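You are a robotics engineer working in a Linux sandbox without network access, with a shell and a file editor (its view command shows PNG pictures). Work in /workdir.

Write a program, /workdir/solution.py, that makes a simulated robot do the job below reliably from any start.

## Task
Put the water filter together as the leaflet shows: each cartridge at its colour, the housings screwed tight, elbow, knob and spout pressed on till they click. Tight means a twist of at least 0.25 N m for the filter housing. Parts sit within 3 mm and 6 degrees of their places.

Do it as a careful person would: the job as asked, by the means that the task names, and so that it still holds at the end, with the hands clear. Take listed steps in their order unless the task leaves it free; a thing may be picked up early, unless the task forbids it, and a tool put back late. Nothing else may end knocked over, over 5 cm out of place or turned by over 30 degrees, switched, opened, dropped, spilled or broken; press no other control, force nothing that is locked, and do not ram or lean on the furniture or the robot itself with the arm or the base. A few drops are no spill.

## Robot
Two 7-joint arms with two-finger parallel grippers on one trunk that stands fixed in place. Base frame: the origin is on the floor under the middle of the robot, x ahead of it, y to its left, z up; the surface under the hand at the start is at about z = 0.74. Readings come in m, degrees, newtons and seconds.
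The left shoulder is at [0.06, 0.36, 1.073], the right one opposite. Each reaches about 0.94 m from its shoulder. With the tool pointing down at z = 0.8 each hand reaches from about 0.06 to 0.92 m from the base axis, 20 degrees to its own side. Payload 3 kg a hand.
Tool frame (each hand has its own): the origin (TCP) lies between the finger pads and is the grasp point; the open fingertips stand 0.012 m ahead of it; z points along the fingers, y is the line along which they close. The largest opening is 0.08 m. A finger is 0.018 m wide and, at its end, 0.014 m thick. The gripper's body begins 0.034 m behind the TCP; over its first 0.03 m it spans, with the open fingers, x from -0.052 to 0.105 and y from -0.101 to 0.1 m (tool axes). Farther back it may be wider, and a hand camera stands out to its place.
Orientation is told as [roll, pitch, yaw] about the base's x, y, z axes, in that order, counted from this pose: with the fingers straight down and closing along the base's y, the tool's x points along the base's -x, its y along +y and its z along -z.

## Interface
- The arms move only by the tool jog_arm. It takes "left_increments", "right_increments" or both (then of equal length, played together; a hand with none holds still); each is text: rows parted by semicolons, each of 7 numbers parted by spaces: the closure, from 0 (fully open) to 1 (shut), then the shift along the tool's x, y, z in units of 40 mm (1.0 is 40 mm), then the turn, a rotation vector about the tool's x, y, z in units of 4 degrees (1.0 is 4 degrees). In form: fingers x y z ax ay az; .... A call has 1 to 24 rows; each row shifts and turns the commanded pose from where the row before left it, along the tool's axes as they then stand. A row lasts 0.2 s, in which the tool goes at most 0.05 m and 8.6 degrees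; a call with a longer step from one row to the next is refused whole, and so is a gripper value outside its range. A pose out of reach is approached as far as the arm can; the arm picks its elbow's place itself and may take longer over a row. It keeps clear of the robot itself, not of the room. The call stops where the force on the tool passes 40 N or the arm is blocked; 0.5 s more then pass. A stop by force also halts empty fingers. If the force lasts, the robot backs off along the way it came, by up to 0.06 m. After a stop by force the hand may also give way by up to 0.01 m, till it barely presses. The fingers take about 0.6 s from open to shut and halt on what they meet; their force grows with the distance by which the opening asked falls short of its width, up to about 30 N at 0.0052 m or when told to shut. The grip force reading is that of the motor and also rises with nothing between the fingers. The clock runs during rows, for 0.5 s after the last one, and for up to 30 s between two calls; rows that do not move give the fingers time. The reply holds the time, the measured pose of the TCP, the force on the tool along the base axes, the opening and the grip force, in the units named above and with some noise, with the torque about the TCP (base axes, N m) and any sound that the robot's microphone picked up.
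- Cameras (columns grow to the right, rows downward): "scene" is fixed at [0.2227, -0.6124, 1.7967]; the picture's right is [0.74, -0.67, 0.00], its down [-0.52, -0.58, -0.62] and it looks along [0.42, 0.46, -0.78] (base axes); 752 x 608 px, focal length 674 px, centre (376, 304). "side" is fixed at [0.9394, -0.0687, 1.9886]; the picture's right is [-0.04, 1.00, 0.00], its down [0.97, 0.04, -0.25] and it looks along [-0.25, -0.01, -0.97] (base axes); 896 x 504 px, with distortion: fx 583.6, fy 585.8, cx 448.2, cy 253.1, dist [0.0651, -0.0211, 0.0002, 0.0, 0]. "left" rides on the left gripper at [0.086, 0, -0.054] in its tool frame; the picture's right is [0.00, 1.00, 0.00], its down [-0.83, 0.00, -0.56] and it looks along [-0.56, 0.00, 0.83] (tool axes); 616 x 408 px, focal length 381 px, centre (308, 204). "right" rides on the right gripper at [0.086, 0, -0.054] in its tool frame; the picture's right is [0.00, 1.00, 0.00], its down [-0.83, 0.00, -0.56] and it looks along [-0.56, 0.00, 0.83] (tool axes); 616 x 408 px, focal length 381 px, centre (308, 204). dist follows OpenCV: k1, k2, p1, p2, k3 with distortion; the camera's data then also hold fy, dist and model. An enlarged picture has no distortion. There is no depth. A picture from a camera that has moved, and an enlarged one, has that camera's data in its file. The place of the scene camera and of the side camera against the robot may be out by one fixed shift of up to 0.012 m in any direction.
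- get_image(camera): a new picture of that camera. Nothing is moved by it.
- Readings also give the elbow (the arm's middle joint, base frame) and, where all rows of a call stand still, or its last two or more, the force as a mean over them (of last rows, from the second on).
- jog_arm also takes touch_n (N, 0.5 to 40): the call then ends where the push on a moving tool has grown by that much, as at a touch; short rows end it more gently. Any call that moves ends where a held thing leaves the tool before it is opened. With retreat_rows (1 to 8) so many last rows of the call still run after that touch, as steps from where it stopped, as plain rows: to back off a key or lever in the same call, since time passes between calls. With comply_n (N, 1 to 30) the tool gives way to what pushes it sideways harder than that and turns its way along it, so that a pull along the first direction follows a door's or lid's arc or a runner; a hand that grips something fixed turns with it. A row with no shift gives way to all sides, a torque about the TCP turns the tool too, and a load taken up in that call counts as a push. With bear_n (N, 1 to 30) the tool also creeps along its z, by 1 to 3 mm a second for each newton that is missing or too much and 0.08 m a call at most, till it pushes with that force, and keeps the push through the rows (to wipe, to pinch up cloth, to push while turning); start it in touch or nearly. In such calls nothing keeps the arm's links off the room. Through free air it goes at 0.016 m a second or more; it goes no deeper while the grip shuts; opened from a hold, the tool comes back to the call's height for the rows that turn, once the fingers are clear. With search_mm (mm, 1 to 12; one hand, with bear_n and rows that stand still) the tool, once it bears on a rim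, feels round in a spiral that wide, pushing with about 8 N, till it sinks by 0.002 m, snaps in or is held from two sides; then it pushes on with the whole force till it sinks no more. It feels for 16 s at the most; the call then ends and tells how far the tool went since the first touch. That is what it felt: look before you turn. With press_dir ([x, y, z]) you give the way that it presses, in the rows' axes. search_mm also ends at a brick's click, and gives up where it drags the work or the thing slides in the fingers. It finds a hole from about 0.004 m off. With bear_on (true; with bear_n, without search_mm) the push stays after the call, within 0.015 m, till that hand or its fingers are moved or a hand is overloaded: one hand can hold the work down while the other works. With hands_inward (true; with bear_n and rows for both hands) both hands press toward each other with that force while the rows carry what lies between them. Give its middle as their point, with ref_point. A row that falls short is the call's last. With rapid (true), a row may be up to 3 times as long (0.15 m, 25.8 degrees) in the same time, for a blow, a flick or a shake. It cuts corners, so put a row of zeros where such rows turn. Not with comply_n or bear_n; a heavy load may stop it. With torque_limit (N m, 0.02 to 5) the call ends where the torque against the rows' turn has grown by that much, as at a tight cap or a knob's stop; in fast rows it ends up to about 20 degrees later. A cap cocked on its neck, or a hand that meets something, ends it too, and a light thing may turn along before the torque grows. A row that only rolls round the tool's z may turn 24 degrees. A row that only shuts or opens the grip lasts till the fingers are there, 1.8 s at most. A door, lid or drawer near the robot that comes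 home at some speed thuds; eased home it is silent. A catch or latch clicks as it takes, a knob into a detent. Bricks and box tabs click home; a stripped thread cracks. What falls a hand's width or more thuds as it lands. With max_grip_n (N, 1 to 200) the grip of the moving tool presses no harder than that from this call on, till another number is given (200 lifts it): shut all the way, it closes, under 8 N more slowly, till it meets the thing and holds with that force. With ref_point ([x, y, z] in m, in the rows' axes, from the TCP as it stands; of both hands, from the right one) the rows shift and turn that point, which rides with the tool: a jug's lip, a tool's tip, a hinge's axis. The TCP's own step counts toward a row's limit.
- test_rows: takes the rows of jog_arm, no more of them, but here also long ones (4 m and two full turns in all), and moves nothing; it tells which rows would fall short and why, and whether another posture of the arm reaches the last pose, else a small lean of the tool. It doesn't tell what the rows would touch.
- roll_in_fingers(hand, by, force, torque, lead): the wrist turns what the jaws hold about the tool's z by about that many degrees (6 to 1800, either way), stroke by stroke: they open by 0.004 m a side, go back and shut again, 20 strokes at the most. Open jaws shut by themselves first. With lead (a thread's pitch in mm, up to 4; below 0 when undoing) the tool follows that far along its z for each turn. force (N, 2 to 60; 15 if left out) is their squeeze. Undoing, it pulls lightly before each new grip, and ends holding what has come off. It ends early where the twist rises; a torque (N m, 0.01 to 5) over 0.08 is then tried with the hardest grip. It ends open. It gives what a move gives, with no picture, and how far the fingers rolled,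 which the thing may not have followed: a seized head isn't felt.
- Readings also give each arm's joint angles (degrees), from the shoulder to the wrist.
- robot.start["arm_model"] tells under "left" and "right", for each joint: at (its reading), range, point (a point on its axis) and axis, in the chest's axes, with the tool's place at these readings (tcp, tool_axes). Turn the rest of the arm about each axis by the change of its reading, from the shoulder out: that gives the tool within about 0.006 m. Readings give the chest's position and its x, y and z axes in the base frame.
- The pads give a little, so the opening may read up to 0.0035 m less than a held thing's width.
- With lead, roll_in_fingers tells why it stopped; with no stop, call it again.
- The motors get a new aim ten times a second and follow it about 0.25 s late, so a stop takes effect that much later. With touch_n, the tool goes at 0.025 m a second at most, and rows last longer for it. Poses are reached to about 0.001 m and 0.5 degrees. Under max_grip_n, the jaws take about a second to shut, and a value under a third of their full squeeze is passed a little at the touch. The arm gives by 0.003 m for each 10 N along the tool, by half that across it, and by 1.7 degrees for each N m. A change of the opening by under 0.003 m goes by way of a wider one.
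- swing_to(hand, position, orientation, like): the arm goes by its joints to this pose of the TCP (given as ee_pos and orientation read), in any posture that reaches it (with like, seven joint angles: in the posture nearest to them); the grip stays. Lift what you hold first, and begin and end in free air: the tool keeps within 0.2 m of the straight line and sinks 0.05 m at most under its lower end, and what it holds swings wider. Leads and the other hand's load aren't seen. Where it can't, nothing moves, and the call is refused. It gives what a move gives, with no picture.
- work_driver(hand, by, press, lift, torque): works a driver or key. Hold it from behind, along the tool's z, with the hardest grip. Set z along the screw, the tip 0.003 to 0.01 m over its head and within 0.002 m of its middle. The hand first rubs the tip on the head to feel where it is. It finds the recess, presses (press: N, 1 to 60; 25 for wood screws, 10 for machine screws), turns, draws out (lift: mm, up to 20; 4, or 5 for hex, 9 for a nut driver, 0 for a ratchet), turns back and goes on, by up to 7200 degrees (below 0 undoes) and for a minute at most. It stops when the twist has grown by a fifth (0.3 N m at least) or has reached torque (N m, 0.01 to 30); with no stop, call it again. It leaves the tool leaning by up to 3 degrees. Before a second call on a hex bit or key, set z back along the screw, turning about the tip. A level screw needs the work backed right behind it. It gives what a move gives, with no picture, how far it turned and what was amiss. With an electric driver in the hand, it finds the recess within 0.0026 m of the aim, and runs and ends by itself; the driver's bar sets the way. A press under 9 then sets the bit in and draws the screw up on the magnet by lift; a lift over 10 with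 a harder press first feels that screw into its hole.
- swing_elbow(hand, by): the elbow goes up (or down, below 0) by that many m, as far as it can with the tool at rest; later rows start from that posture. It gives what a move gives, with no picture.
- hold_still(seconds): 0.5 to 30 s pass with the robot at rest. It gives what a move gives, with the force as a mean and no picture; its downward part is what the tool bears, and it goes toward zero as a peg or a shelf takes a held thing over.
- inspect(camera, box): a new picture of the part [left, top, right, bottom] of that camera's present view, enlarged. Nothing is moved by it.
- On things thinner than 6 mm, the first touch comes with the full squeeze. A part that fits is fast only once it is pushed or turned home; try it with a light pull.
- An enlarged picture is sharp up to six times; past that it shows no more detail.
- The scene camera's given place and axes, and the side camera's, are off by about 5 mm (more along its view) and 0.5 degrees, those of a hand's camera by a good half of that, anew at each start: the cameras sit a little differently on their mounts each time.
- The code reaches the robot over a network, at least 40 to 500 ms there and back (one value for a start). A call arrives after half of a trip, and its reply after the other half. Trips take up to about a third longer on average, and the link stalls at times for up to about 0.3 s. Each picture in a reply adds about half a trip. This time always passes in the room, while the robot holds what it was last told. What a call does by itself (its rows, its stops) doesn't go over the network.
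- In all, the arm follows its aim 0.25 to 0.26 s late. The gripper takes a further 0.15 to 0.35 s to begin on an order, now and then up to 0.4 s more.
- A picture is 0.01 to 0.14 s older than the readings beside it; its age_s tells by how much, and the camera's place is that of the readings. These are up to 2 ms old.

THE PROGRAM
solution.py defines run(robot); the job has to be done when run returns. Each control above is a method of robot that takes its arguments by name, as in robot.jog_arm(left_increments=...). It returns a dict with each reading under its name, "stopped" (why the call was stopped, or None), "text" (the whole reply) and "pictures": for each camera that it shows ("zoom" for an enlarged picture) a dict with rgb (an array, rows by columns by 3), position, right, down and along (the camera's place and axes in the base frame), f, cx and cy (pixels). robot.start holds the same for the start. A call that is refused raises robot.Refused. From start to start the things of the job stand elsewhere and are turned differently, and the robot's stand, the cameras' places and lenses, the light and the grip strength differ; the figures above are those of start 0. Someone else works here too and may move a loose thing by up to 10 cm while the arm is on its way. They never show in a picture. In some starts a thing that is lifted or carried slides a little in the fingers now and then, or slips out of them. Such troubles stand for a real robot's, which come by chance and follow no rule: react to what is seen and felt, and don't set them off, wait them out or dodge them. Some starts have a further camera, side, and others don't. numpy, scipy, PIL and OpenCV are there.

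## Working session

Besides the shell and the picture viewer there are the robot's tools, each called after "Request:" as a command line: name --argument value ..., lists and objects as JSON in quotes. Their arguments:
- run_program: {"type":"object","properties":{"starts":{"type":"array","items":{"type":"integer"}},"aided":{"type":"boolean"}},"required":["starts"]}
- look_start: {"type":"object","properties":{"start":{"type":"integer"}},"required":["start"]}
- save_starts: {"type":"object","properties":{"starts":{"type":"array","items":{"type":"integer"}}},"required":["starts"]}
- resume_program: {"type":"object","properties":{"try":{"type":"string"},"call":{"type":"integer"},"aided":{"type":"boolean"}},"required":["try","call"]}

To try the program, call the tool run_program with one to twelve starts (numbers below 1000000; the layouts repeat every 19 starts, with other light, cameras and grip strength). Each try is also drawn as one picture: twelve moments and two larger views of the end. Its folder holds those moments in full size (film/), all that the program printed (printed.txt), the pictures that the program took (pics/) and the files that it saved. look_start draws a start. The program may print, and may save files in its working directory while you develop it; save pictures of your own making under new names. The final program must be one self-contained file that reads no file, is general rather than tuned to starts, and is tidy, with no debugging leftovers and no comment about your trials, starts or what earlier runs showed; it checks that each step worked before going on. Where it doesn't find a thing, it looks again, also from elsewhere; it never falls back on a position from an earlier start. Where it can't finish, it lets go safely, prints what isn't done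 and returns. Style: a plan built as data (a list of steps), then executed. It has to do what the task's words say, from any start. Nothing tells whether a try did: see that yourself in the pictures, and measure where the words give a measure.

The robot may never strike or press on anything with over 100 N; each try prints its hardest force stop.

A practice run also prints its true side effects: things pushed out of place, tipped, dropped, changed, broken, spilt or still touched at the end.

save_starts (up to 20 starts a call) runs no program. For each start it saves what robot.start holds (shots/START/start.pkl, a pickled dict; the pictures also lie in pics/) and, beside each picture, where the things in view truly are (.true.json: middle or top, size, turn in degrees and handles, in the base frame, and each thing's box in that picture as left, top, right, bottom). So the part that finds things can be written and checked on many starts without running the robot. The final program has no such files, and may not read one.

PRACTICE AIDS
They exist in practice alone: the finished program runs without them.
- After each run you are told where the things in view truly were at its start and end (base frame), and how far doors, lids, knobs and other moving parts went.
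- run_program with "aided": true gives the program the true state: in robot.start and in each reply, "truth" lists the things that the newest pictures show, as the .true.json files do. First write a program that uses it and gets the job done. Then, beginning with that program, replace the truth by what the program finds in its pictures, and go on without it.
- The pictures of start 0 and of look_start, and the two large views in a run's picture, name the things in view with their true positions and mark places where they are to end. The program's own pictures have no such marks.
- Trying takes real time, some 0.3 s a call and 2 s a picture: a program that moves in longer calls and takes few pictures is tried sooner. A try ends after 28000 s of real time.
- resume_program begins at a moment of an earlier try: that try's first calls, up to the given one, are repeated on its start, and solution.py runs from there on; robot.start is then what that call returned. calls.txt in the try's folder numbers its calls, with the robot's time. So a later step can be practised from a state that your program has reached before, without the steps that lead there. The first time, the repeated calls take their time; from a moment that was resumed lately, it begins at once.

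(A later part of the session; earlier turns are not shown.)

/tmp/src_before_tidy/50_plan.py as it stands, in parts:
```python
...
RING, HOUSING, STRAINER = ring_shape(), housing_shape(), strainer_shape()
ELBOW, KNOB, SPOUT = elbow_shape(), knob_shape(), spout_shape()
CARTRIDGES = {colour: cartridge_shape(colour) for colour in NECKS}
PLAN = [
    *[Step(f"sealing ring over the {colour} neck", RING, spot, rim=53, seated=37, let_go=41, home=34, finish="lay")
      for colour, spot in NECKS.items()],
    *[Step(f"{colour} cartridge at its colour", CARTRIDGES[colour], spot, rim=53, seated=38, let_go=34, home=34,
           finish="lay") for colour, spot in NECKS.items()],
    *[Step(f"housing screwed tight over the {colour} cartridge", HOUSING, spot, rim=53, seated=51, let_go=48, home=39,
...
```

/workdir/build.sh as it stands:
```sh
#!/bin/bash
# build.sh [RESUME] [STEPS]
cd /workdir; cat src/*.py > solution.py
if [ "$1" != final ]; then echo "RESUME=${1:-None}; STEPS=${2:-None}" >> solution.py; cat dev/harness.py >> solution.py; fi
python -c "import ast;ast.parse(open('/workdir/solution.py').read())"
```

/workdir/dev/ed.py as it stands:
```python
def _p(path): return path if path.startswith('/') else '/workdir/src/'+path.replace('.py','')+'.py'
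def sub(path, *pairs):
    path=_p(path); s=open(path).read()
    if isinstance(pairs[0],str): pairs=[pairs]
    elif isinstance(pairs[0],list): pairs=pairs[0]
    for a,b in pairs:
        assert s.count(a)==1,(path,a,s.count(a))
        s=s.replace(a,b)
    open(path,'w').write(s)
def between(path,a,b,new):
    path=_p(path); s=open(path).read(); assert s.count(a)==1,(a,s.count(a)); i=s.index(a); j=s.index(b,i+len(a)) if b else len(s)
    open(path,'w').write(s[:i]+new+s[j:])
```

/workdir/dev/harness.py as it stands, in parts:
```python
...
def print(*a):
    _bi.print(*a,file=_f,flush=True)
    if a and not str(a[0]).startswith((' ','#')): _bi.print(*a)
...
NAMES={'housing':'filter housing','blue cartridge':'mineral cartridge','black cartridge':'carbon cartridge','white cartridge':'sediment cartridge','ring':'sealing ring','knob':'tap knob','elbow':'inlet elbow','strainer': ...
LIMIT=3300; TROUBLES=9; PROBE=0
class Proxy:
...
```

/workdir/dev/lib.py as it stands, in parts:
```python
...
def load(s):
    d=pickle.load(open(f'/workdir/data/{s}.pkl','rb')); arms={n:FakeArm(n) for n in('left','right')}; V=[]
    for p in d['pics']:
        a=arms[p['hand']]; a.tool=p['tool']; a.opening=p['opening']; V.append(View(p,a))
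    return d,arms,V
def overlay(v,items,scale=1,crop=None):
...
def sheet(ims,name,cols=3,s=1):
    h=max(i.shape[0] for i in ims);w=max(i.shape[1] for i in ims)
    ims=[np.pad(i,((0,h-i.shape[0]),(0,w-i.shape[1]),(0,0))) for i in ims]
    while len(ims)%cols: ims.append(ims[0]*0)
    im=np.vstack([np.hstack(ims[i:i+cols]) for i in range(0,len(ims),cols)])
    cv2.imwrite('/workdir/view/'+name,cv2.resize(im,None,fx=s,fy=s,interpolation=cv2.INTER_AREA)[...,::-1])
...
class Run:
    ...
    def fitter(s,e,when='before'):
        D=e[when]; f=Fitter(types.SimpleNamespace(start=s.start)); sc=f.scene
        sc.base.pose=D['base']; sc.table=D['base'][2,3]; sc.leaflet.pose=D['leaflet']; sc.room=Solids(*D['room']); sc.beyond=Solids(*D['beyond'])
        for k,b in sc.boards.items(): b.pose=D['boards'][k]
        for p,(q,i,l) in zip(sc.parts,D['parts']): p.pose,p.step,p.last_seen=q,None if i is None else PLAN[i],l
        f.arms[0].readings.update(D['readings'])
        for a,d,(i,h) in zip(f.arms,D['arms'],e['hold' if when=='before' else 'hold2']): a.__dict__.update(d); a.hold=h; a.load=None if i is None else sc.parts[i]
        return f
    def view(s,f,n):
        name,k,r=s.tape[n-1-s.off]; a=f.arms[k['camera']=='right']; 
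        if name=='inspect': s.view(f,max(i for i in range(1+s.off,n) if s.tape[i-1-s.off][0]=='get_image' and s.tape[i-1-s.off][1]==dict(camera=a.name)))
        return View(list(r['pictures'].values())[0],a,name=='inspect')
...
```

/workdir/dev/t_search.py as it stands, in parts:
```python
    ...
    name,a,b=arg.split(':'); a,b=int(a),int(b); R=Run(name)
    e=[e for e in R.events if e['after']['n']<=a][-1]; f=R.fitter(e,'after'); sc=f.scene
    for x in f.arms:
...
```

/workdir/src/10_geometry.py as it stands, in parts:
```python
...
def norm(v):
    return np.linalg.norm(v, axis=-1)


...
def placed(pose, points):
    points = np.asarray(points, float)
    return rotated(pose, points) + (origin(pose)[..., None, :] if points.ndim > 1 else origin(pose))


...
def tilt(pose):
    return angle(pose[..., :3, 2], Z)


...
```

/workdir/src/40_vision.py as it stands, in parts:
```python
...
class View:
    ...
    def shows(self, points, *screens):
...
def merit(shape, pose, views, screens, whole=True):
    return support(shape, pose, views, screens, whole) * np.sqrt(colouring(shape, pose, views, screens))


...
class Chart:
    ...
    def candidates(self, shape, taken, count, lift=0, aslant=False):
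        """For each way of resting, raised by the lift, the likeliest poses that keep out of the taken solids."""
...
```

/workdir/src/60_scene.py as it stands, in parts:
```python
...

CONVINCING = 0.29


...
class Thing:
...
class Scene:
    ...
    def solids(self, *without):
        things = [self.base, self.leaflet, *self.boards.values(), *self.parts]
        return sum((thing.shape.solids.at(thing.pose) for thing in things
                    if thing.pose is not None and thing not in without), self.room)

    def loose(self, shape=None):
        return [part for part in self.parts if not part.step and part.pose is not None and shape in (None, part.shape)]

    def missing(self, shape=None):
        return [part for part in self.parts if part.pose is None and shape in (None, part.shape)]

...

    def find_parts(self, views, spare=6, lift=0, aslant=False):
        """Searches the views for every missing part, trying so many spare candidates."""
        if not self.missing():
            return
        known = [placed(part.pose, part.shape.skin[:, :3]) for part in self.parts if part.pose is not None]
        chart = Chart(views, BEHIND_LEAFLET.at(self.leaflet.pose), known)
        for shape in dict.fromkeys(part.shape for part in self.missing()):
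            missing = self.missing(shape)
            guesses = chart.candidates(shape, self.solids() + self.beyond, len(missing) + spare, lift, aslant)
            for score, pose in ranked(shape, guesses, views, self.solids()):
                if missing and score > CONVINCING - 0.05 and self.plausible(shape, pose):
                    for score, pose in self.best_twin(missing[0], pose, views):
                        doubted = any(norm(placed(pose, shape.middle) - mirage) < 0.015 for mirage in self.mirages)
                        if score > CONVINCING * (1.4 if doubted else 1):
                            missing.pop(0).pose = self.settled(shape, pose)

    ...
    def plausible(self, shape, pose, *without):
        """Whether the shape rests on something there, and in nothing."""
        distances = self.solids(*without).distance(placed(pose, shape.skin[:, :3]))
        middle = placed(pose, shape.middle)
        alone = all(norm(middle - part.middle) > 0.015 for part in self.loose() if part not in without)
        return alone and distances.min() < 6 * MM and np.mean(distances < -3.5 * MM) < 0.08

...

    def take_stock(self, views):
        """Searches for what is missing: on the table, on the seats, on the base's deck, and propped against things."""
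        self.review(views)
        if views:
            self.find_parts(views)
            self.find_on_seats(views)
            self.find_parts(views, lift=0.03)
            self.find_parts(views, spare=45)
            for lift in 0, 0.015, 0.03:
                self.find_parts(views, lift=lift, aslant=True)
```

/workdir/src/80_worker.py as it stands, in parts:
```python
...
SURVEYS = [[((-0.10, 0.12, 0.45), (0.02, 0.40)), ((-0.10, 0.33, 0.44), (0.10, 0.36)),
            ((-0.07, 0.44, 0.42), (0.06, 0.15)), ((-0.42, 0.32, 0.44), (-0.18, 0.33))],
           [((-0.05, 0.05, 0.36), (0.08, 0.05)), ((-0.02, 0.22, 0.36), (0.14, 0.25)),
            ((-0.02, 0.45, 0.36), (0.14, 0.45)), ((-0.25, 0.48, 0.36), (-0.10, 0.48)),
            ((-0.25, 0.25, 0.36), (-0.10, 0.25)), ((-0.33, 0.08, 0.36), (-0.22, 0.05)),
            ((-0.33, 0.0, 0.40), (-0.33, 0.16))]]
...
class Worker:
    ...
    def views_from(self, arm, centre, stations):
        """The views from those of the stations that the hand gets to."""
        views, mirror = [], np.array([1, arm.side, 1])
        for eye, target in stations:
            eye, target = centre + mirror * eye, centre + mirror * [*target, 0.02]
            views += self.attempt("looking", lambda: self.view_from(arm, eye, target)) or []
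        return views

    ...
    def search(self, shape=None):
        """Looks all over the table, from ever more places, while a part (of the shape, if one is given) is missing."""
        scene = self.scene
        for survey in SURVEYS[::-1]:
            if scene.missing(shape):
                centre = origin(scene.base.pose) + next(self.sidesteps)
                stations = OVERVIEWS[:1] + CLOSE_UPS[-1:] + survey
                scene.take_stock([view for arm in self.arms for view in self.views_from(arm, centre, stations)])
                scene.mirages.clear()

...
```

```bash
cd /workdir; cat src/40_vision.py
```

```text
# ------------------------------------------------------------------------------------------ vision

def ramp(value, low, high):
    return np.clip((value - low) / (high - low), 0, 1)


def likeness(colour, tone):
    """How well tones (log colour over the table's grey) match a colour, from 0 to 1."""
    red, green, blue = np.moveaxis(tone, -1, 0)
    neutral = ramp(np.abs(red - blue), 0.45, 0.2)
    return {"red": lambda: ramp(red - green, 0.45, 0.75),
            "blue": lambda: ramp(blue - red, 0.25, 0.6),
            "wood": lambda: ramp(red - blue, 0.3, 0.55),
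            "brass": lambda: ramp(green - blue, 0.65, 1.0),
            "black": lambda: neutral * ramp(green, -0.3, -0.65),
            "white": lambda: neutral * ramp(green, -0.25, 0.15),
            "shiny": lambda: ramp(green, -0.8, -0.4) * (0.5 + 0.5 * neutral)}[colour]()


def camera_pose(picture):
    axes = Rotation.from_matrix(np.array([picture[key] for key in ("right", "down", "along")]).T)
    return frame(picture["position"], axes.as_matrix())


class View:
    """One picture from a hand's camera, with the fingers that stand in it.

    Colours are judged against the table's grey, which an enlarged picture takes from the last whole one.
    """

    def __init__(self, picture, arm, enlarged=False):
        self.arm, self.mount = arm, camera_pose(picture)
        self.tool, self.opening = self.mount @ inverse(arm.mount), arm.opening
        self.focus, self.centre = picture["f"], np.array([picture["cx"], picture["cy"]]) - 0.5
        self.rgb = cv2.GaussianBlur(np.asarray(picture["rgb"], np.float32), (0, 0), 0.7)
        self.size = np.array(self.rgb.shape[1::-1])
        if not enlarged:
            pixels = self.rgb[::6, ::6].reshape(-1, 3) + 10
            arm.grey = np.median(pixels[np.argsort(np.ptp(pixels, axis=1) / pixels.sum(1))[:len(pixels) // 2]], 0)
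        self.grey = arm.grey
        self.free = np.ones(self.rgb.shape[:2], np.uint8)
        cloud = finger_balls(arm.opening)
        cloud = np.vstack([cloud, cloud[cloud[:, 2] < -0.02] + [0, 0, -0.01, 0.003]])
        centres, local = self.project(placed(self.tool, cloud[:, :3]))
        for centre, radius in zip(centres, (cloud[:, 3] + 1.5 * MM) * self.focus * norm(local) / local[:, 2] ** 2):
            cv2.circle(self.free, tuple(np.int32(centre).tolist()), int(radius), 0, -1)

    @property
    def camera(self):
        return self.mount @ self.arm.lens

    def project(self, points):
        local = placed(inverse(self.camera), points)
        return local[..., :2] / np.maximum(local[..., 2:], 0.01) * self.focus + self.centre, local

    def shows(self, points, *screens):
        pixels, local = self.project(points)
        shown = (local[:, 2] > 0.03) & (pixels > 4).all(1) & (pixels < self.size - 5).all(1)
        between_fingers = np.abs(dot(points[shown] - origin(self.tool), self.tool[:3, 1])) < self.opening / 2 + 2 * MM
        shown[shown] = between_fingers | (self.free[tuple(np.int32(pixels[shown]).T[::-1])] > 0)
        for solids in screens:
            if shown.any():
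                shown[shown] = ~solids.hide(points[shown], origin(self.camera))
        return shown

    def without(self, clouds):
        """The mask of the pixels that show neither the fingers nor the clouds of points."""
        mask = self.free.copy()
        for pixels, local in map(self.project, clouds):
            if (local[:, 2] > 0.03).all():
                cv2.fillConvexPoly(mask, cv2.convexHull(np.int32(np.round(pixels))), 0)
        return mask

    def sample(self, pixels):
        maps = np.float32(pixels).reshape(len(pixels), -1, 2)
        return cv2.remap(self.rgb, maps, None, cv2.INTER_LINEAR, borderMode=cv2.BORDER_REPLICATE).reshape(
            pixels.shape[:-1] + (3,))

    def tone(self, rgb):
        return np.log((rgb + 10) / self.grey)

    def edges_near(self, pixels, normals, reach):
        """For each pixel, the offset along its normal to the likeliest edge, and that edge's clarity."""
        stride = max(1.0, np.median(reach) / 5)
        steps = stride * np.arange(-int(2 * reach.max() / stride) - 3, int(2 * reach.max() / stride) + 4)
        sideways = normals[:, ::-1] * [1.5, -1.5] * stride
        line = pixels[:, None] + steps[:, None] * normals[:, None]
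        left, middle, right = (self.sample(line + k * sideways[:, None]) for k in (-1, 0, 1))
        profile = (left + middle + right) / 3
        slope = norm(profile[:, 2:] - profile[:, :-2])
        strength = np.maximum(slope - 0.67 * norm(left - right)[:, 1:-1], 0) / (profile[:, 1:-1].mean(-1) + 40)
        clarity = strength ** 2 / (strength ** 2 + 0.06 ** 2)
        peaks = (slope[:, 1:-1] >= slope[:, :-2]) & (slope[:, 1:-1] > slope[:, 2:])
        merit = peaks * (clarity * strength ** 0.25)[:, 1:-1] * np.exp(-0.5 * (steps[2:-2] / reach[:, None]) ** 2)
        rows, best = np.arange(len(pixels)), merit.argmax(1) + 1
        before, at, after = (slope[rows, best + k] for k in (-1, 0, 1))
        fraction = np.clip(0.5 * (before - after) / np.minimum(before - 2 * at + after, -1e-6), -1, 1)
        return steps[best + 1] + stride * fraction, clarity[rows, best] * (merit.max(1) > 0)

    def match(self, shape, pose, reach, screens):
        """Pairs the shape's visible outline with the picture's edges."""
        points, tangents = shape.outline(pose, origin(self.camera))
        shown = self.shows(points, shape.opaque.at(pose), screens)
        if shown.sum() < 4:
            return None
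        pixels, local = self.project(points[shown])
        along = (self.project(points[shown] + 1e-4 * tangents[shown])[0] - pixels) / 1e-4
        normals, grain = unit(along)[:, ::-1] * [1, -1], local[:, 2] / self.focus
        offsets, clarity = self.edges_near(pixels, normals, np.maximum(reach / grain, 0.8))
        pull = np.column_stack([normals, -dot(normals, local[:, :2]) / local[:, 2]])
        return Match(shown, points[shown], local, pull, offsets * grain, clarity, grain, norm(along) * grain)


@dataclass
class Match:
    shown: np.ndarray
    points: np.ndarray
    local: np.ndarray
    pull: np.ndarray
    offsets: np.ndarray
    clarity: np.ndarray
    grain: np.ndarray
    lengths: np.ndarray

    @property
    def agreement(self):
        return self.clarity * np.exp(-0.5 * (self.offsets / np.hypot(0.5 * MM, 0.7 * self.grain)) ** 2)


def fit(shape, pose, views, reaches, slack, screens, axes=np.eye(4), calibrate=()):
    """Moves the shape till its outline lies on the edges of the views.

    The reaches (mm) say how far edges are sought in each round.  The slack (mm, degrees; one value or
    one for each of the axes) says how far the pose may be out.  Arms in calibrate get their lens fitted too.
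    """
    stiffness = block_diag(*[axes[:3, :3] / (np.ones(3) * value) ** 2 @ axes[:3, :3].T
                             for value in (np.multiply(slack[0], MM), np.radians(slack[1]))],
                           *[np.eye(3) / (4 * MM) ** 2, np.eye(3) / np.radians(0.6) ** 2] * len(calibrate))
    start = pose
    for reach in np.array(reaches) * MM:
        pivot, rows, offsets, weights, spreads = placed(pose, shape.middle), [], [], [], []
        for view in views:
            match = view.match(shape, pose, reach, screens)
            if match:
                pull = rotated(view.camera, match.pull)
                lens = -np.hstack([match.pull, np.cross(match.local, match.pull)])
                rows.append(np.hstack([pull, np.cross(match.points - pivot, pull)]
                                      + [lens * (arm is view.arm) for arm in calibrate]))
                offsets.append(match.offsets)
                weights.append(match.clarity)
                spreads.append(np.hypot(0.35 * reach, 0.4 * match.grain))
        if not rows:
            break
        rows, offsets, weights, spreads = map(np.concatenate, (rows, offsets, weights, spreads))
        drift = np.concatenate([pivot - placed(start, shape.middle), turn_vector(pose @ inverse(start))]
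                               + [np.r_[origin(arm.lens), turn_vector(arm.lens)] for arm in calibrate])
        step = np.zeros(len(drift))
        for width in 3, 2, 1.5, 1.5:
            trust = 0.2 * weights / spreads ** 2 / (1 + ((offsets - rows @ step) / (width * spreads)) ** 2) ** 2
            step = np.linalg.solve((rows.T * trust) @ rows + stiffness, rows.T @ (trust * offsets) - stiffness @ drift)
        pose = moved(about(pivot, spin(step[3:6])) @ pose, step[:3])
        for arm, change in zip(calibrate, step[6:].reshape(-1, 6)):
            arm.lens = arm.lens @ frame(change[:3]) @ spin(change[3:])
    return pose


def support(shape, pose, views, screens, whole=True):
    """The share of the shape's outline that the views bear out; if whole, what is hidden counts against it."""
    found, sought, exposed = np.zeros((3, len(shape.edges)))
    for view in views:
        exposed += view.shows(shape.outline(pose, origin(view.camera))[0], shape.opaque.at(pose))
        match = view.match(shape, pose, 0.8 * MM, screens)
        if match:
            found[match.shown] += match.agreement
            sought[match.shown] += 1
    if not whole:
        return found.sum() / (sought.sum() + 3)
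    covered = np.minimum(sought, 2).sum() / (np.minimum(exposed, 2).sum() + 1)
    return found.sum() / (sought.sum() + 0.1 * len(shape.edges)) * min(1.2 * covered, 1)


def colouring(shape, pose, views, screens):
    """How far the shape's visible spots have their colours; each colour counts alike."""
    points, colours = placed(pose, shape.spots), np.array(shape.colours)
    shown = np.array([view.shows(points, screens) for view in views])
    tones = np.array([view.tone(view.sample(view.project(points)[0])) for view in views])
    return np.mean([likeness(colour, tones[shown & (colours == colour)]).sum()
                    / (0.5 + (shown & (colours == colour)).sum()) for colour in set(shape.colours)])


def merit(shape, pose, views, screens, whole=True):
    return support(shape, pose, views, screens, whole) * np.sqrt(colouring(shape, pose, views, screens))


def evidence(shape, pose, views, screens):
    """To choose between nearby poses: the length of outline that is borne out, less a part of what is not."""
    matches = filter(None, (view.match(shape, pose, 0.8 * MM, screens) for view in views))
    length = sum((match.agreement - 0.25) @ np.minimum(match.lengths, 1) for match in matches)
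    return max(length, 2) * (0.2 + colouring(shape, pose, views, screens)) ** 2


WIDE, NEAR, FINE = (7, 5, 3, 2, 1.5, 1, 1), (3, 2, 1.4, 1, 0.7, 0.5), (1.2, 0.8, 0.5, 0.4)


def ranked(shape, guesses, views, screens, slack=(8, 12), reaches=WIDE):
    """The guesses, fitted, as (merit, pose), the best first."""
    found = []
    for guess in guesses:
        useful = [view for view in views if view.shows(placed(guess, shape.edges[::4, :3])).any()]
        if useful:
            pose = fit(shape, guess, useful, reaches, slack, screens)
            found.append((merit(shape, pose, useful, screens), pose))
    return sorted(found, key=lambda pair: -pair[0])


def likeliest(shape, guesses, views, screens, flat=()):
    """The best of nearby guesses, fitted, and its merit by what can be seen of it.

    The flat ones are kept flat on the table.  They, and upright ones, are likelier than those aslant.
    """
    poses = [fit(shape, guess, views, WIDE[1:] + FINE, (2.5, 3), screens) for guess in guesses]
    odds = [np.interp(tilt(pose), [3, 7], [1, 0.75]) for pose in poses] + [0.9] * len(flat)
    poses += [fit(shape, guess, views, WIDE[1:] + FINE, ((5, 5, 0.3), (0.2, 0.2, 4)), screens) for guess in flat]
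    pose = poses[np.argmax(np.multiply(odds, [evidence(shape, pose, views, screens) for pose in poses]))]
    return merit(shape, pose, views, screens, whole=False), pose


def halved(image):
    return cv2.resize(image, None, fx=0.5, fy=0.5, interpolation=cv2.INTER_AREA)


def edge_field(rgb):
    """The picture's edges at half its size, as vectors of doubled angle."""
    dx, dy = (cv2.Sobel(rgb, -1, *order, scale=0.25) for order in ((0, 1), (1, 0)))
    xx, yy, xy, light = (cv2.transform(image, np.ones((1, 3))) for image in (dx * dx, dy * dy, dx * dy, rgb))
    scale = xx + yy + (0.1 * (light / 3 + 40)) ** 2
    return np.array([halved(cv2.GaussianBlur(part / scale, (0, 0), 0.9)) for part in (xx - yy, 2 * xy)])


class Chart:
    """The views laid over each other on level planes, to scan the table for a shape.

    The space that is covered stays blank, and so do the known things (clouds of points).
    """

    CELL, LAYER, MARGIN = 4 * MM, 6 * MM, 52
    CORNER, CELLS = np.array([0.22, -0.76]), np.array([200, 390])

    def __init__(self, views, covered=Solids(), known=()):
        self.views, self.covered, self.layers = [(view, view.without(known)) for view in views], covered, {}
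        self.cells = np.pad(self.CORNER + grid(*map(np.arange, self.CELLS)) * self.CELL, [(0, 0), (0, 1)])

    def layer(self, level, colour=None):
        """At one height: the likeness to a colour, or else the edges."""
        if (level, colour) not in self.layers:
            plane = frame([*(self.CORNER - self.CELL / 4), TABLE + level * self.LAYER])
            total, weights = 0, 0.15
            for view, mask in self.views:
                local = (inverse(view.camera) @ plane)[:3, [1, 0, 3]] * [self.CELL / 2, self.CELL / 2, 1]
                warp = np.vstack([local[:2] * view.focus + view.centre[:, None] * local[2], local[2]])
                rgb, free = (cv2.warpPerspective(image, warp, tuple(2 * self.CELLS[::-1]),
                                                 flags=cv2.WARP_INVERSE_MAP | cv2.INTER_LINEAR)
                             for image in (view.rgb, mask))
                eye = np.float32(origin(view.camera) - origin(plane))
                xs, ys = (np.arange(n, dtype=np.float32) * np.float32(self.CELL) for n in self.CELLS)
                steepness = eye[2] ** 2 / (eye[2] ** 2 + (xs[:, None] - eye[0]) ** 2 + (ys - eye[1]) ** 2)
                weight = cv2.erode(free, np.ones((5, 5)))[::2, ::2] * steepness ** 2
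                value = likeness(colour, view.tone(halved(rgb)))[None] if colour else edge_field(rgb)
                total, weights = total + weight * value, weights + weight
            total = total * (self.covered.distance(self.cells + plane[2, 3] * Z).reshape(self.CELLS) > 0)
            self.layers[level, colour] = np.pad(np.float32(total / weights), [(0, 0)] + [(self.MARGIN,) * 2] * 2)
        return self.layers[level, colour]

    def under(self, point, colour=None):
        i, j = np.int32(np.round(point[:2] / self.CELL)) + self.MARGIN
        return self.layer(round((point[2] - TABLE) / self.LAYER), colour)[:, i:i + self.CELLS[0], j:j + self.CELLS[1]]

    def rating(self, shape, rest):
        """For every cell, how well the shape matches when it rests there.  Edges of all directions count alike."""
        zenith = 50 * Z
        points, tangents = shape.outline(rest, zenith)
        chosen = np.flatnonzero((np.abs(tangents[:, 2]) < 0.55) & ~shape.opaque.at(rest).hide(points, zenith))
        chosen = chosen[np.unique(np.linspace(0, len(chosen) - 1, 60).astype(int))]
        edges = np.zeros(self.CELLS, np.float32)
        ways = unit(tangents[chosen, :2])
        weights = 1 / ((ways @ ways.T) ** 12).sum(1)
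        for point, (x, y), weight in zip(points[chosen], ways, weights / weights.sum()):
            for part, factor in zip(self.under(point), (y * y - x * x, -2 * x * y)):
                cv2.scaleAdd(part, factor * weight, edges, edges)
        colours = [self.under(point, colour)[0] for point, colour in zip(placed(rest, shape.spots), shape.colours)]
        return edges * (0.15 + np.mean(colours, 0))

    def candidates(self, shape, taken, count, lift=0, aslant=False):
        """For each way of resting, raised by the lift, the likeliest poses that keep out of the taken solids."""
        cells = self.cells
        for rests in shape.slants if aslant else shape.rests:
            rests, found, marks = moved(rests, lift * Z), [], []
            vacant = taken.distance(cells + placed(rests[0], shape.middle) + 3 * MM * Z, 0.01).reshape(self.CELLS) > 0
            for rest in rests:
                rating = self.rating(shape, rest) * vacant
                peaks = np.flatnonzero((rating == cv2.dilate(rating, np.ones((7, 7)))) & (rating > 0))
                highest = peaks[np.argsort(-rating.flat[peaks])[:count]]
                found += [(rating.flat[k], moved(rest, cells[k])) for k in highest]
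            for _, pose in sorted(found, key=lambda pair: -pair[0]):
                mark = placed(pose, shape.spots)
                if len(marks) < count and all(norm(mark - other).max() > 0.015 for other in marks) \
                        and taken.distance(mark).min() > -6 * MM:
                    marks.append(mark)
                    yield pose
```

```bash
cd /workdir/dev; export OMP_NUM_THREADS=1; python - <<'EOF'
from ed import *
sub('60_scene','''        alone = all(norm(middle - part.middle) > 0.015 for part in self.loose() if part not in without)
''','''        rivals = [part for part in self.parts if part in self.loose() or part.step and part.shape is shape]
        alone = all(norm(middle - part.middle) > 0.015 for part in rivals if part not in without)
''')
EOF
cat > t_false.py <<'EOF'
from lib import *
# parts that are out of sight must not be 'found' by take_stock
for name in sys.argv[1:]:
    R=Run(name); ev=[e for e in R.events if e['kind']=='look_for_lost' and e['after']['n']>e['before']['n']]
    for e in ev[:1]:
        a,b=e['before']['n']+1,e['after']['n']; f=R.fitter(e,'after'); sc=f.scene; views=[]
        for n in range(a,b+1):
            nm,k,r=R.tape[n-1]
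            if nm=='get_image': views.append(R.view(f,n))
            else: f.arms[0].readings.update(r)
        print(name,a,b,'real',[(p.shape.name,round(merit(p.shape,p.pose,[v for v in views if v.shows(placed(p.pose,p.shape.edges[::4,:3])).any()] or views,sc.solids(p)),2)) for p in sc.loose()],'lost',[p.shape.name for p in sc.missing()])
        for sh in (RING,CARTRIDGES['black'],CARTRIDGES['white'],HOUSING,STRAINER,ELBOW,KNOB,SPOUT):
            sc.parts.append(Thing(sh))
        for nm in 'find_parts','find_on_seats':
            def g(v,*aa,fp=getattr(sc,nm),nm=nm,**k):
                m=sc.missing(); t=time.time(); fp(v,*aa,**k)
                for p in m:
                    if p.pose is not None:
                        T=min(e['truth'],key=lambda t:norm(p.middle-t['centre']))
                        print('  ',nm,k,p.shape.name,p.middle*1e3,round(tilt(p.pose)),round(merit(p.shape,p.pose,v,sc.solids(p)),2),'near',T['name'],round(norm(p.middle-T['centre'])*1e3),flush=True)
                        pickle.dump((name,a,b,p.shape.name,p.pose),open(f'/tmp/fp_{name}_{p.shape.name[:3]}.pkl','wb'))
                        p.pose=None
            setattr(sc,nm,g)
        sc.take_stock(views)
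EOF
(timeout 500 python t_false.py 026_start53  > /tmp/p1.txt 2>&1 & timeout 500 python t_false.py 026_start62  > /tmp/p2.txt 2>&1; wait); cat /tmp/p1.txt /tmp/p2.txt
```

```text
026_start53 146 151 real [('housing', np.float64(0.0)), ('housing', np.float64(0.0)), ('housing', np.float64(0.0)), ('white cartridge', np.float64(0.63)), ('black cartridge', np.float64(0.59)), ('blue cartridge', np.float64(0.65)), ('ring', np.float64(0.71)), ('ring', np.float64(0.7)), ('knob', np.float64(0.0)), ('elbow', np.float64(0.0)), ('strainer', np.float64(0.0))] lost ['spout']
   find_parts {'lift': 0.03} knob [690.   42.4 791.8] 20 0.35 near water filter base 36
   find_parts {'lift': 0.03, 'aslant': True} spout [585.1  96.6 805.5] 97 0.31 near water filter base 113
   find_parts {'lift': 0.03, 'aslant': True} knob [692.6  41.5 787.5] 31 0.34 near water filter base 35
026_start62 234 239 real [('housing', np.float64(0.48)), ('housing', np.float64(0.0)), ('housing', np.float64(0.24)), ('knob', np.float64(0.54)), ('elbow', np.float64(0.65)), ('strainer', np.float64(0.0)), ('spout', np.float64(0.44))] lost ['blue cartridge']
   find_parts {'lift': 0.03} blue cartridge [696.7 257.  821.9] 0 0.64 near mineral cartridge 1
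   find_parts {'spare': 45} spout [ 482.5 -133.   771.4] 94 0.37 near inlet elbow 122
   find_parts {'lift': 0, 'aslant': True} housing [855.3  -1.8 800.2] 47 0.29 near swivel spout 132
   find_parts {'lift': 0, 'aslant': True} spout [834.9  43.  758.9] 74 0.41 near sealing ring 142
   find_parts {'lift': 0.015, 'aslant': True} blue cartridge [695.6 255.7 821.9] 0 0.49 near mineral cartridge 2
   find_parts {'lift': 0.015, 'aslant': True} housing [865.2 228.4 804.5] 53 0.32 near leaflet 141
   find_parts {'lift': 0.03, 'aslant': True} blue cartridge [708.1 264.  826.7] 17 0.36 near mineral cartridge 14
   find_parts {'lift': 0.03, 'aslant': True} housing [837.6  49.1 829.4] 49 0.36 near leaflet 134
```

```bash
cd /workdir/dev; export OMP_NUM_THREADS=1; python - <<'EOF'
from lib import *
ims=[]
for name,a,b,items in (('026_start62',234,239,None),('026_start53',146,151,None)):
    R=Run(name); e=[e for e in R.events if e['kind']=='look_for_lost' and e['after']['n']==b][0]; f=R.fitter(e,'after'); views=[]
    for n in range(a,b+1):
        nm,k,r=R.tape[n-1]
        if nm=='get_image': views.append(R.view(f,n))
        else: f.arms[0].readings.update(r)
    its=[]
    for p in glob.glob(f'/tmp/fp_{name}_*'):
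        d=pickle.load(open(p,'rb')); its.append((next(s.shape for s in PLAN if s.shape.name==d[3]),d[4]))
    print(name,[(p.shape.name,p.middle*1e3) for p in f.scene.parts if p.pose is not None and p.shape is SPOUT],[t['centre'] for t in e['truth'] if 'spout' in t['name']])
    ims+=[overlay(v,its) for v in views]
sheet(ims,'fp.png',3)
EOF
grep -h "found spout" /workdir/runs/026*/log.txt
```

```text
026_start62 [('spout', array([ 856.5, -123. ,  751.6]))] [[0.853, -0.124, 0.751]]
026_start53 [] [[0.87, -0.211, 0.751]]
# found spout [ 727.6 -134.9  758.2]
# found spout [ 728.6 -345.5  759. ]
# found spout None
# found spout [ 926.9 -317.   754.5]
# found spout [ 779.3 -308.5  755.2]
# found spout [ 825.8 -126.7  753.5]
# found spout [ 784.4 -250.4  756.3]
# found spout [ 845.3 -428.   758.6]
# found spout [ 856.5 -123.   751.6]
# found spout [ 854.8 -273.   758.9]
# found spout [ 776.1 -126.1  819.1]
# found spout [ 815.4 -211.6  758.3]
```

View /workdir/view/fp.png

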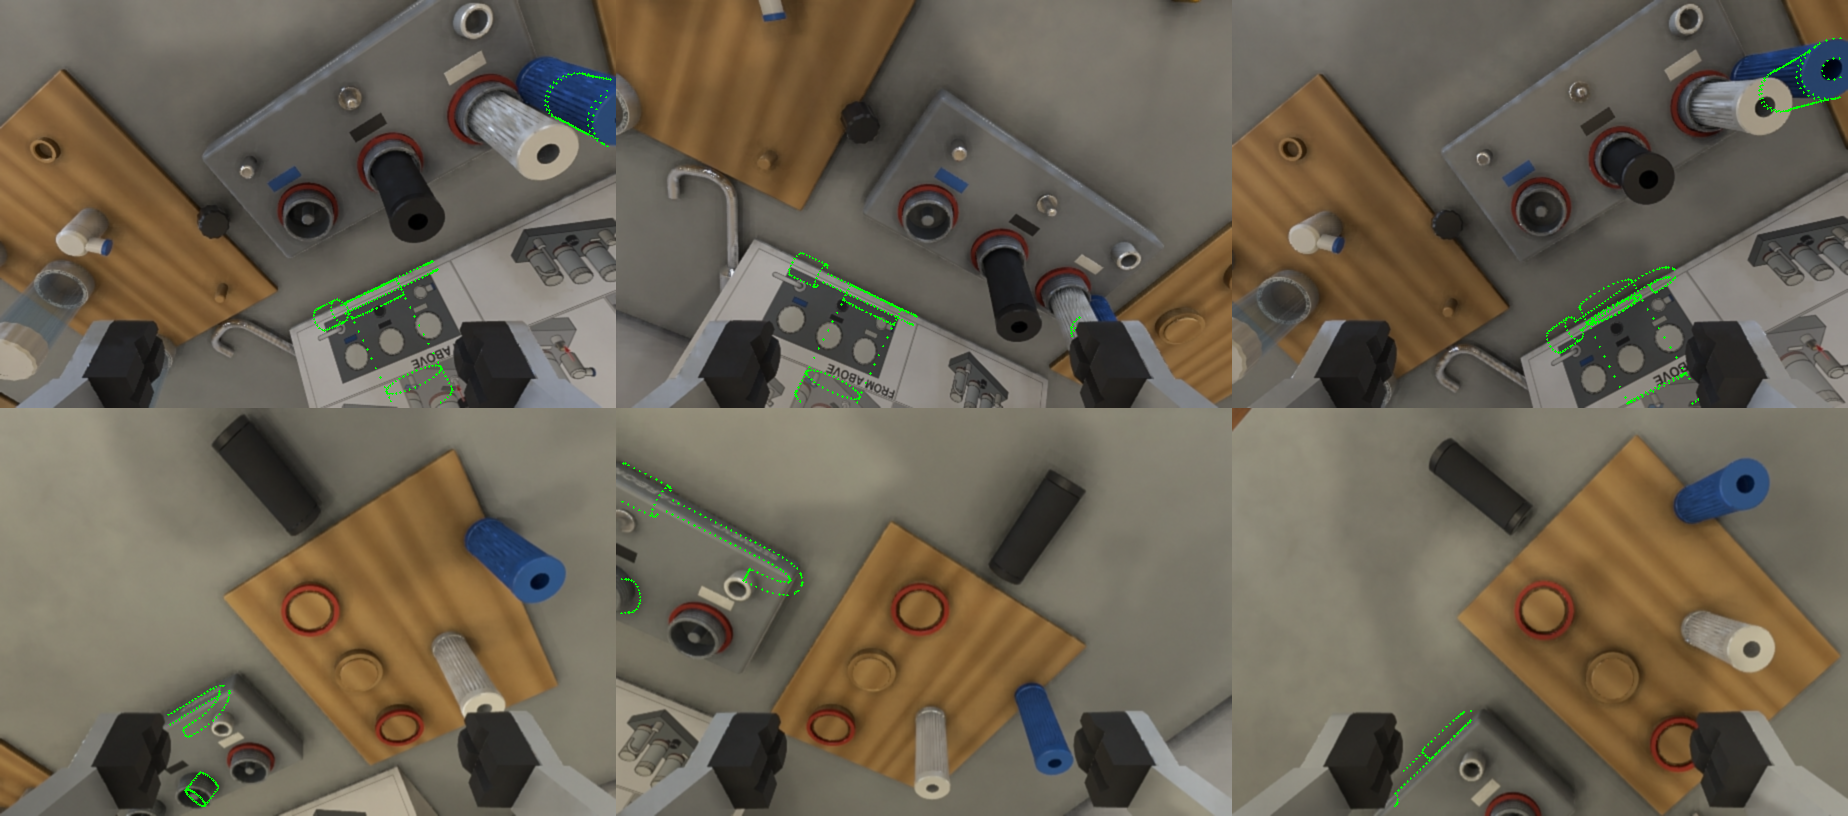

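```bash
cd /workdir/dev; export OMP_NUM_THREADS=1; grep -l "found spout \[ 776" /workdir/runs/026*/log.txt; grep -n "STEP 0\|found" /workdir/runs/026_start53/log.txt | head -20; grep -n "spout" /workdir/runs/026_start65/log.txt | head -8; python - <<'EOF'
from lib import *
R=Run('026_start53'); e=R.events[0]; f=R.fitter(e,'before'); b=e['before']['n']; views=[]
for n in range(1,b+1):
    nm,k,r=R.tape[n-1]
    if nm=='get_image': views.append((n,R.view(f,n)))
    else: f.arms[0].readings.update(r)
P=np.array([0.87,-0.211,0.751])
print([t for t in R.start['truth'] if 'spout' in t['name']])
vs=[(n,v) for n,v in views if v.shows(P[None]).all()]
print([n for n,v in vs])
sheet([overlay(v,[],2,(P,400)) for n,v in vs[:12]],'fp.png',4)
EOF
```

```text
/workdir/runs/026_start65/log.txt
109:# found housing [ 616.6 -288.2  801.7]
110:# found housing [ 780.7 -250.   801.7]
111:# found housing [ 589.3 -469.3  766.5]
112:# found white cartridge [693.  373.  795.4]
113:# found black cartridge [450.3 317.4 756.5]
114:# found blue cartridge [600.6 448.6 795.4]
115:# found ring [761.3 278.  760.3]
116:# found ring [666.3 278.  760.3]
117:# found ring [567.2 278.8 767.3]
118:# found knob [ 724.3 -177.2  759.7]
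119:# found elbow [ 606.  -208.   769.4]
120:# found strainer [ 426.1 -295.4  753.9]
121:# found spout None
124:# STEP 0 sealing ring over the white neck at call 108 real 672s cpu 170s
58:# found spout [ 776.1 -126.1  819.1]
876:# STEP 12 spout clicked onto its post at call 701 real 2051s cpu 180s
877:# LEG spout [ 776.1 -126.1  819.1] tilt 0 -> home right p3 a-10 t10 r82/80 c1.9 f270 swNone
885:# watch spout [ 774.7 -102.1  748.6] err [-0.1 -0.5 -1.9] tilt 0.0/0 hd -90/-90.0
895:# load spout dtool [-0.  -0.2 -0.2] [0.1 0.4 0.4] sup 0.69 err [ 0.3  0.3 -1.3] tilt 0.5/0 hd -91/-91.0
900:# load spout dtool [ 0.1  0.1 -0. ] [-0.2  0.1  0.2] sup 0.75 err [-0.3 -0.4 -1.5] tilt 0.6/0 hd -91/-90.0
918:# watch spout [626.2  28.  774.6] err [ 4.1  0.  -1.9] tilt 0.0/0 hd -78/-90.0
919:# carried spout (array([ 0.9,  0. , 34. ]), np.False_)
[{'name': 'swivel spout', 'centre': [0.87, -0.211, 0.751], 'size': [0.074, 0.026, 0.147], 'yaw': -50.0, 'tilt': 89, 'foot_top_z': [0.73, 0.773]}]
[7, 9, 17, 25, 29, 32, 39, 41, 43, 45, 52, 67, 71, 73, 75, 94, 98, 102, 104, 106, 108]
```

View /workdir/view/fp.png

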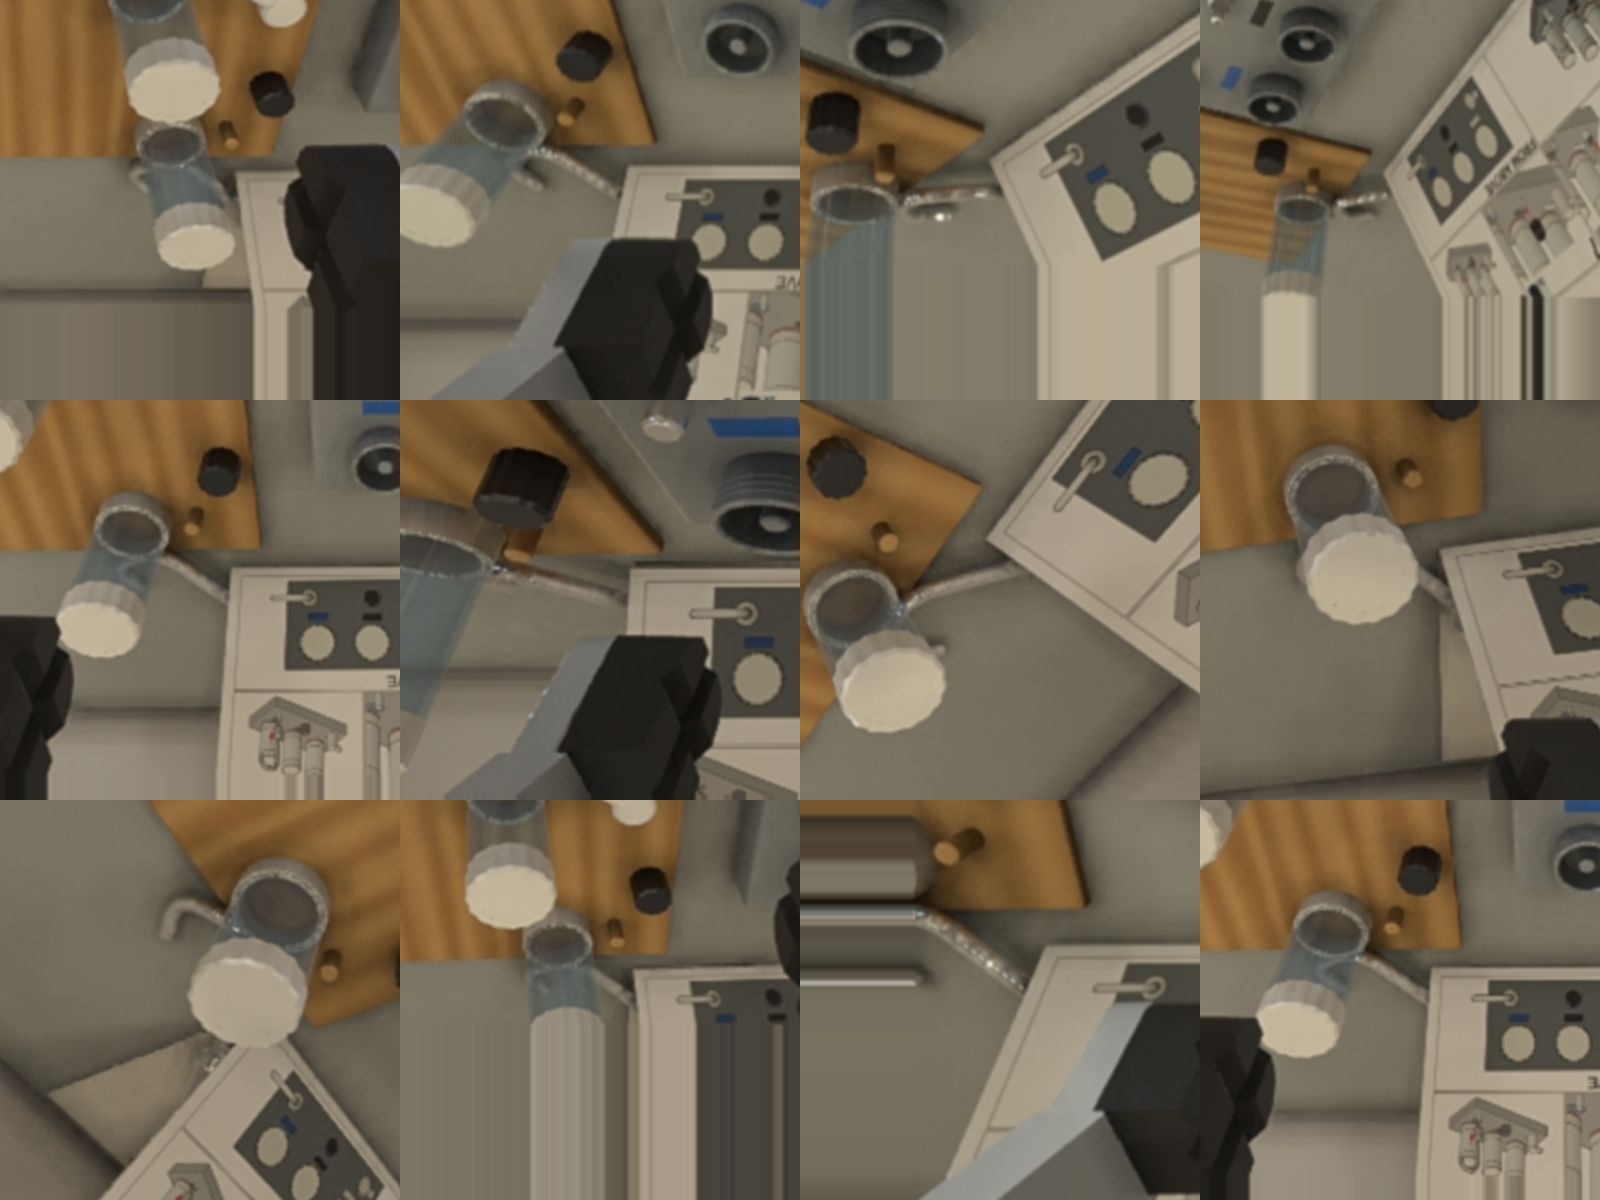

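```bash
cd /workdir/runs; for d in 02[2-6]*; do n=$(grep -m1 "STEP 0" $d/log.txt | sed 's/.*call \([0-9]*\).*/\1/'); [ -n "$n" ] && [ "$n" -gt 58 ] && echo $d $n $(grep "found.*None" $d/log.txt); done; cd ../dev; python - <<'EOF'
from ed import *
sub('60_scene',[('CONVINCING = 0.29\n','CONVINCING, BEYOND_DOUBT = 0.29, 0.42\n'),
('''    def find_parts(self, views, spare=6, lift=0, aslant=False):
        """Searches the views for every missing part, trying so many spare candidates."""''','''    def find_parts(self, views, bar=CONVINCING, spare=6, lift=0, aslant=False):
        """Searches the views for every missing part, trying so many spare candidates.  A find has to pass the bar."""'''),
('if missing and score > CONVINCING - 0.05 and','if missing and score > bar - 0.05 and'),
('if score > CONVINCING * (1.4 if doubted else 1):','if score > (BEYOND_DOUBT if doubted else bar):'),
('''    def take_stock(self, views):
        """Searches for what is missing: on the table, on the seats, on the base's deck, and propped against things."""''',
'''    def take_stock(self, views, bar=BEYOND_DOUBT):
        """Searches for what is missing: on the table, on the seats and, with the bar, on the deck or propped up."""'''),
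('self.find_parts(views, lift=0.03)','self.find_parts(views, bar, lift=0.03)'),
('self.find_parts(views, spare=45)','self.find_parts(views, bar, spare=45)'),
('self.find_parts(views, lift=lift, aslant=True)','self.find_parts(views, bar, lift=lift, aslant=True)')])
sub('80_worker','''                scene.take_stock([view for arm in self.arms for view in self.views_from(arm, centre, stations)])
''','''                views = [view for arm in self.arms for view in self.views_from(arm, centre, stations)]
                scene.take_stock(views)
                if shape and scene.missing(shape) and survey is SURVEYS[0]:
                    scene.take_stock(views, CONVINCING)
''')
EOF
grep -n "look_for_lost\|^# \(STEP\|LEG\)\|slipped\|to be seen" ../runs/026_start53/log.txt | tail -12 | cut -c1-150; history | tail -1; ls /tmp/*.txt
```

```text
022_start15 104 # found spout None
026_start53 108 # found spout None
637:# STEP 8 housing screwed tight over the blue cartridge at call 517 real 1797s cpu 294s
638:# LEG housing [ 589.3 -469.3  766.5] tilt 91 -> [419.1 -51.8 739.9] right p1 a-90 t10 r88/140 c7.0 f330 swNone
669:# LEG housing [418.5 -61.4 793.7] tilt 0 -> home right p0 a-10 t10 r40/30 c0.0 f320 swNone
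751:# STEP 9 strainer in the inlet at call 613 real 2047s cpu 308s
752:# LEG strainer [ 426.1 -295.4  753.9] tilt 0 -> home right p0 a30 t30 r120/-0 c0.8 f240 swNone
768:strainer in ..in the inlet: the strainer slipped out
843:strainer in ..in the inlet: no strainer is to be seen
907:strainer in ..in the inlet: no strainer is to be seen
971:strainer in ..in the inlet: no strainer is to be seen
1035:strainer in ..in the inlet: no strainer is to be seen
1099:strainer in ..in the inlet: no strainer is to be seen
1163:strainer in ..in the inlet: no strainer is to be seen
/tmp/a.txt
/tmp/b.txt
/tmp/l1.txt
/tmp/o.txt
/tmp/p1.txt
/tmp/p2.txt
/tmp/pa.txt
/tmp/pb.txt
/tmp/plan.txt
/tmp/plan_a.txt
/tmp/plan_b.txt
/tmp/s1.txt
/tmp/s2.txt
```

```bash
cd /workdir/dev; export OMP_NUM_THREADS=1; python - <<'EOF'
from ed import *
sub('80_worker','if shape and scene.missing(shape) and survey is SURVEYS[0]:','if shape and not scene.loose(shape) and survey is SURVEYS[0]:')
from lib import *
for name in '026_start53','026_start61','026_start62':
    R=Run(name)
    print(name,[(e['before']['n']+1,e['after']['n'],sum(p[0] is None for p in e['after']['parts'])) for e in R.events if e['kind']=='look_for_lost' and e['after']['n']>e['before']['n']])
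EOF
```

```text
026_start53 [(146, 151, 1), (204, 209, 1), (373, 378, 0), (632, 638, 1)]
026_start61 [(199, 205, 1)]
026_start62 [(234, 239, 1)]
```

```bash
cd /workdir/dev; export OMP_NUM_THREADS=1; sed -n 768,842p ../runs/026_start53/log.txt | grep get_im | awk '{print $1}' | tr '\n' ' '; echo; grep -n "slipped\|to be seen\|leant\|crossing" ../runs/026_start61/log.txt | cut -c1-140 | head -5;  (python t_search.py 026_start53:632:638 026_start62:234:239 > /tmp/p1.txt 2>&1 & python t_search.py 026_start61:199:205 026_start53:146:151 > /tmp/p2.txt 2>&1; wait); cat /tmp/p1.txt /tmp/p2.txt
```

```text
634 636 638 640 642 644 646 648 650 652 654 656 659 661 663 665 667 669 671 673 675 678 680 682 684 686 688 690 692 694 696 698 700 
259:black cartri..t its colour: the black cartridge slipped out
291:   225 t324 swing l   [ 354.8   30.8 1079.4] [3.3, 10.7, 109.1] F [-0.2, -0.5, -0.9] M [-0.02, 0.01, -0.03] w 0.0801 ['the left forearm 
292:black cartri..t its colour: crossing: stopped (left hand): the arm was blocked
311:   244 t352 swing l   [ 355.1   28.9 1079.4] [3.1, 10.9, 107.3] F [-0.1, 0.7, -0.3] M [-0.02, 0.01, -0.03] w 0.0801 ['the left forearm l
312:black cartri..t its colour: crossing: stopped (left hand): the arm was blocked
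026_start53:632:638 3 []
026_start62:234:239 3 []
026_start61:199:205 3 []
026_start53:146:151 3 ['spout']
   {} [] 4s
   {'lift': 0.03} [] 4s
   {'spare': 45} [] 12s
   {'lift': 0, 'aslant': True} [] 11s
   {'lift': 0.015, 'aslant': True} [] 10s
   {'lift': 0.03, 'aslant': True} [] 12s
```

```bash
cd /workdir/dev; export OMP_NUM_THREADS=1; python - <<'EOF'
from ed import *
sub('/workdir/dev/t_search.py',"e=[e for e in R.events if e['after']['n']<=a][-1]; f=R.fitter(e,'after'); sc=f.scene","e=[e for e in R.events if e['before']['n']<=a and e['kind']=='look_for_lost'][-1]; f=R.fitter(e,'before'); sc=f.scene")
EOF
(python t_search.py 026_start53:632:638 026_start62:234:239 026_start53:639:668 > /tmp/p1.txt 2>&1 & python t_search.py 026_start61:199:205 026_start61:206:224 > /tmp/p2.txt 2>&1; wait); cat /tmp/p1.txt /tmp/p2.txt
```

```text
026_start53:632:638 3 ['strainer']
   {} [] 1s
   {'lift': 0.03} [('strainer', array([611.8,  84.1, 779.9]), 87, np.float64(0.49))] 1s
   next strainer (np.float64(3.8), 'left', True)  
026_start62:234:239 3 ['blue cartridge']
   {} [] 4s
   {'lift': 0.03} [('blue cartridge', array([696.7, 257. , 821.9]), 0, np.float64(0.64))] 4s
   next blue cartridge (np.float64(0.0), 'left', True)  
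026_start53:639:668 14 ['strainer']
   {} [] 4s
   {'lift': 0.03} [('strainer', array([611.1,  84.3, 780.1]), 89, np.float64(0.48))] 4s
   next strainer (np.float64(3.7), 'left', True)  
026_start61:199:205 3 ['black cartridge']
   {} [] 4s
   {'lift': 0.03} [('black cartridge', array([693.3, 149.9, 796.5]), 0, np.float64(0.63))] 4s
   next black cartridge (np.float64(0.0), 'left', True)  
026_start61:206:224 9 ['black cartridge']
   {} [('black cartridge', array([693.5, 149.9, 796.5]), 0, np.float64(0.7))] 10s
   next black cartridge (np.float64(0.0), 'left', True)  
```

```bash
cd /workdir; awk 'length>120' src/*.py; sed -i 's/^LIMIT=3300/LIMIT=3600/' dev/harness.py; ./build.sh None None; cd dev; OMP_NUM_THREADS=1 timeout 300 python - <<'EOF'
from lib import *
print('ok',len(PLAN))
EOF
```

```text
ok 13
```

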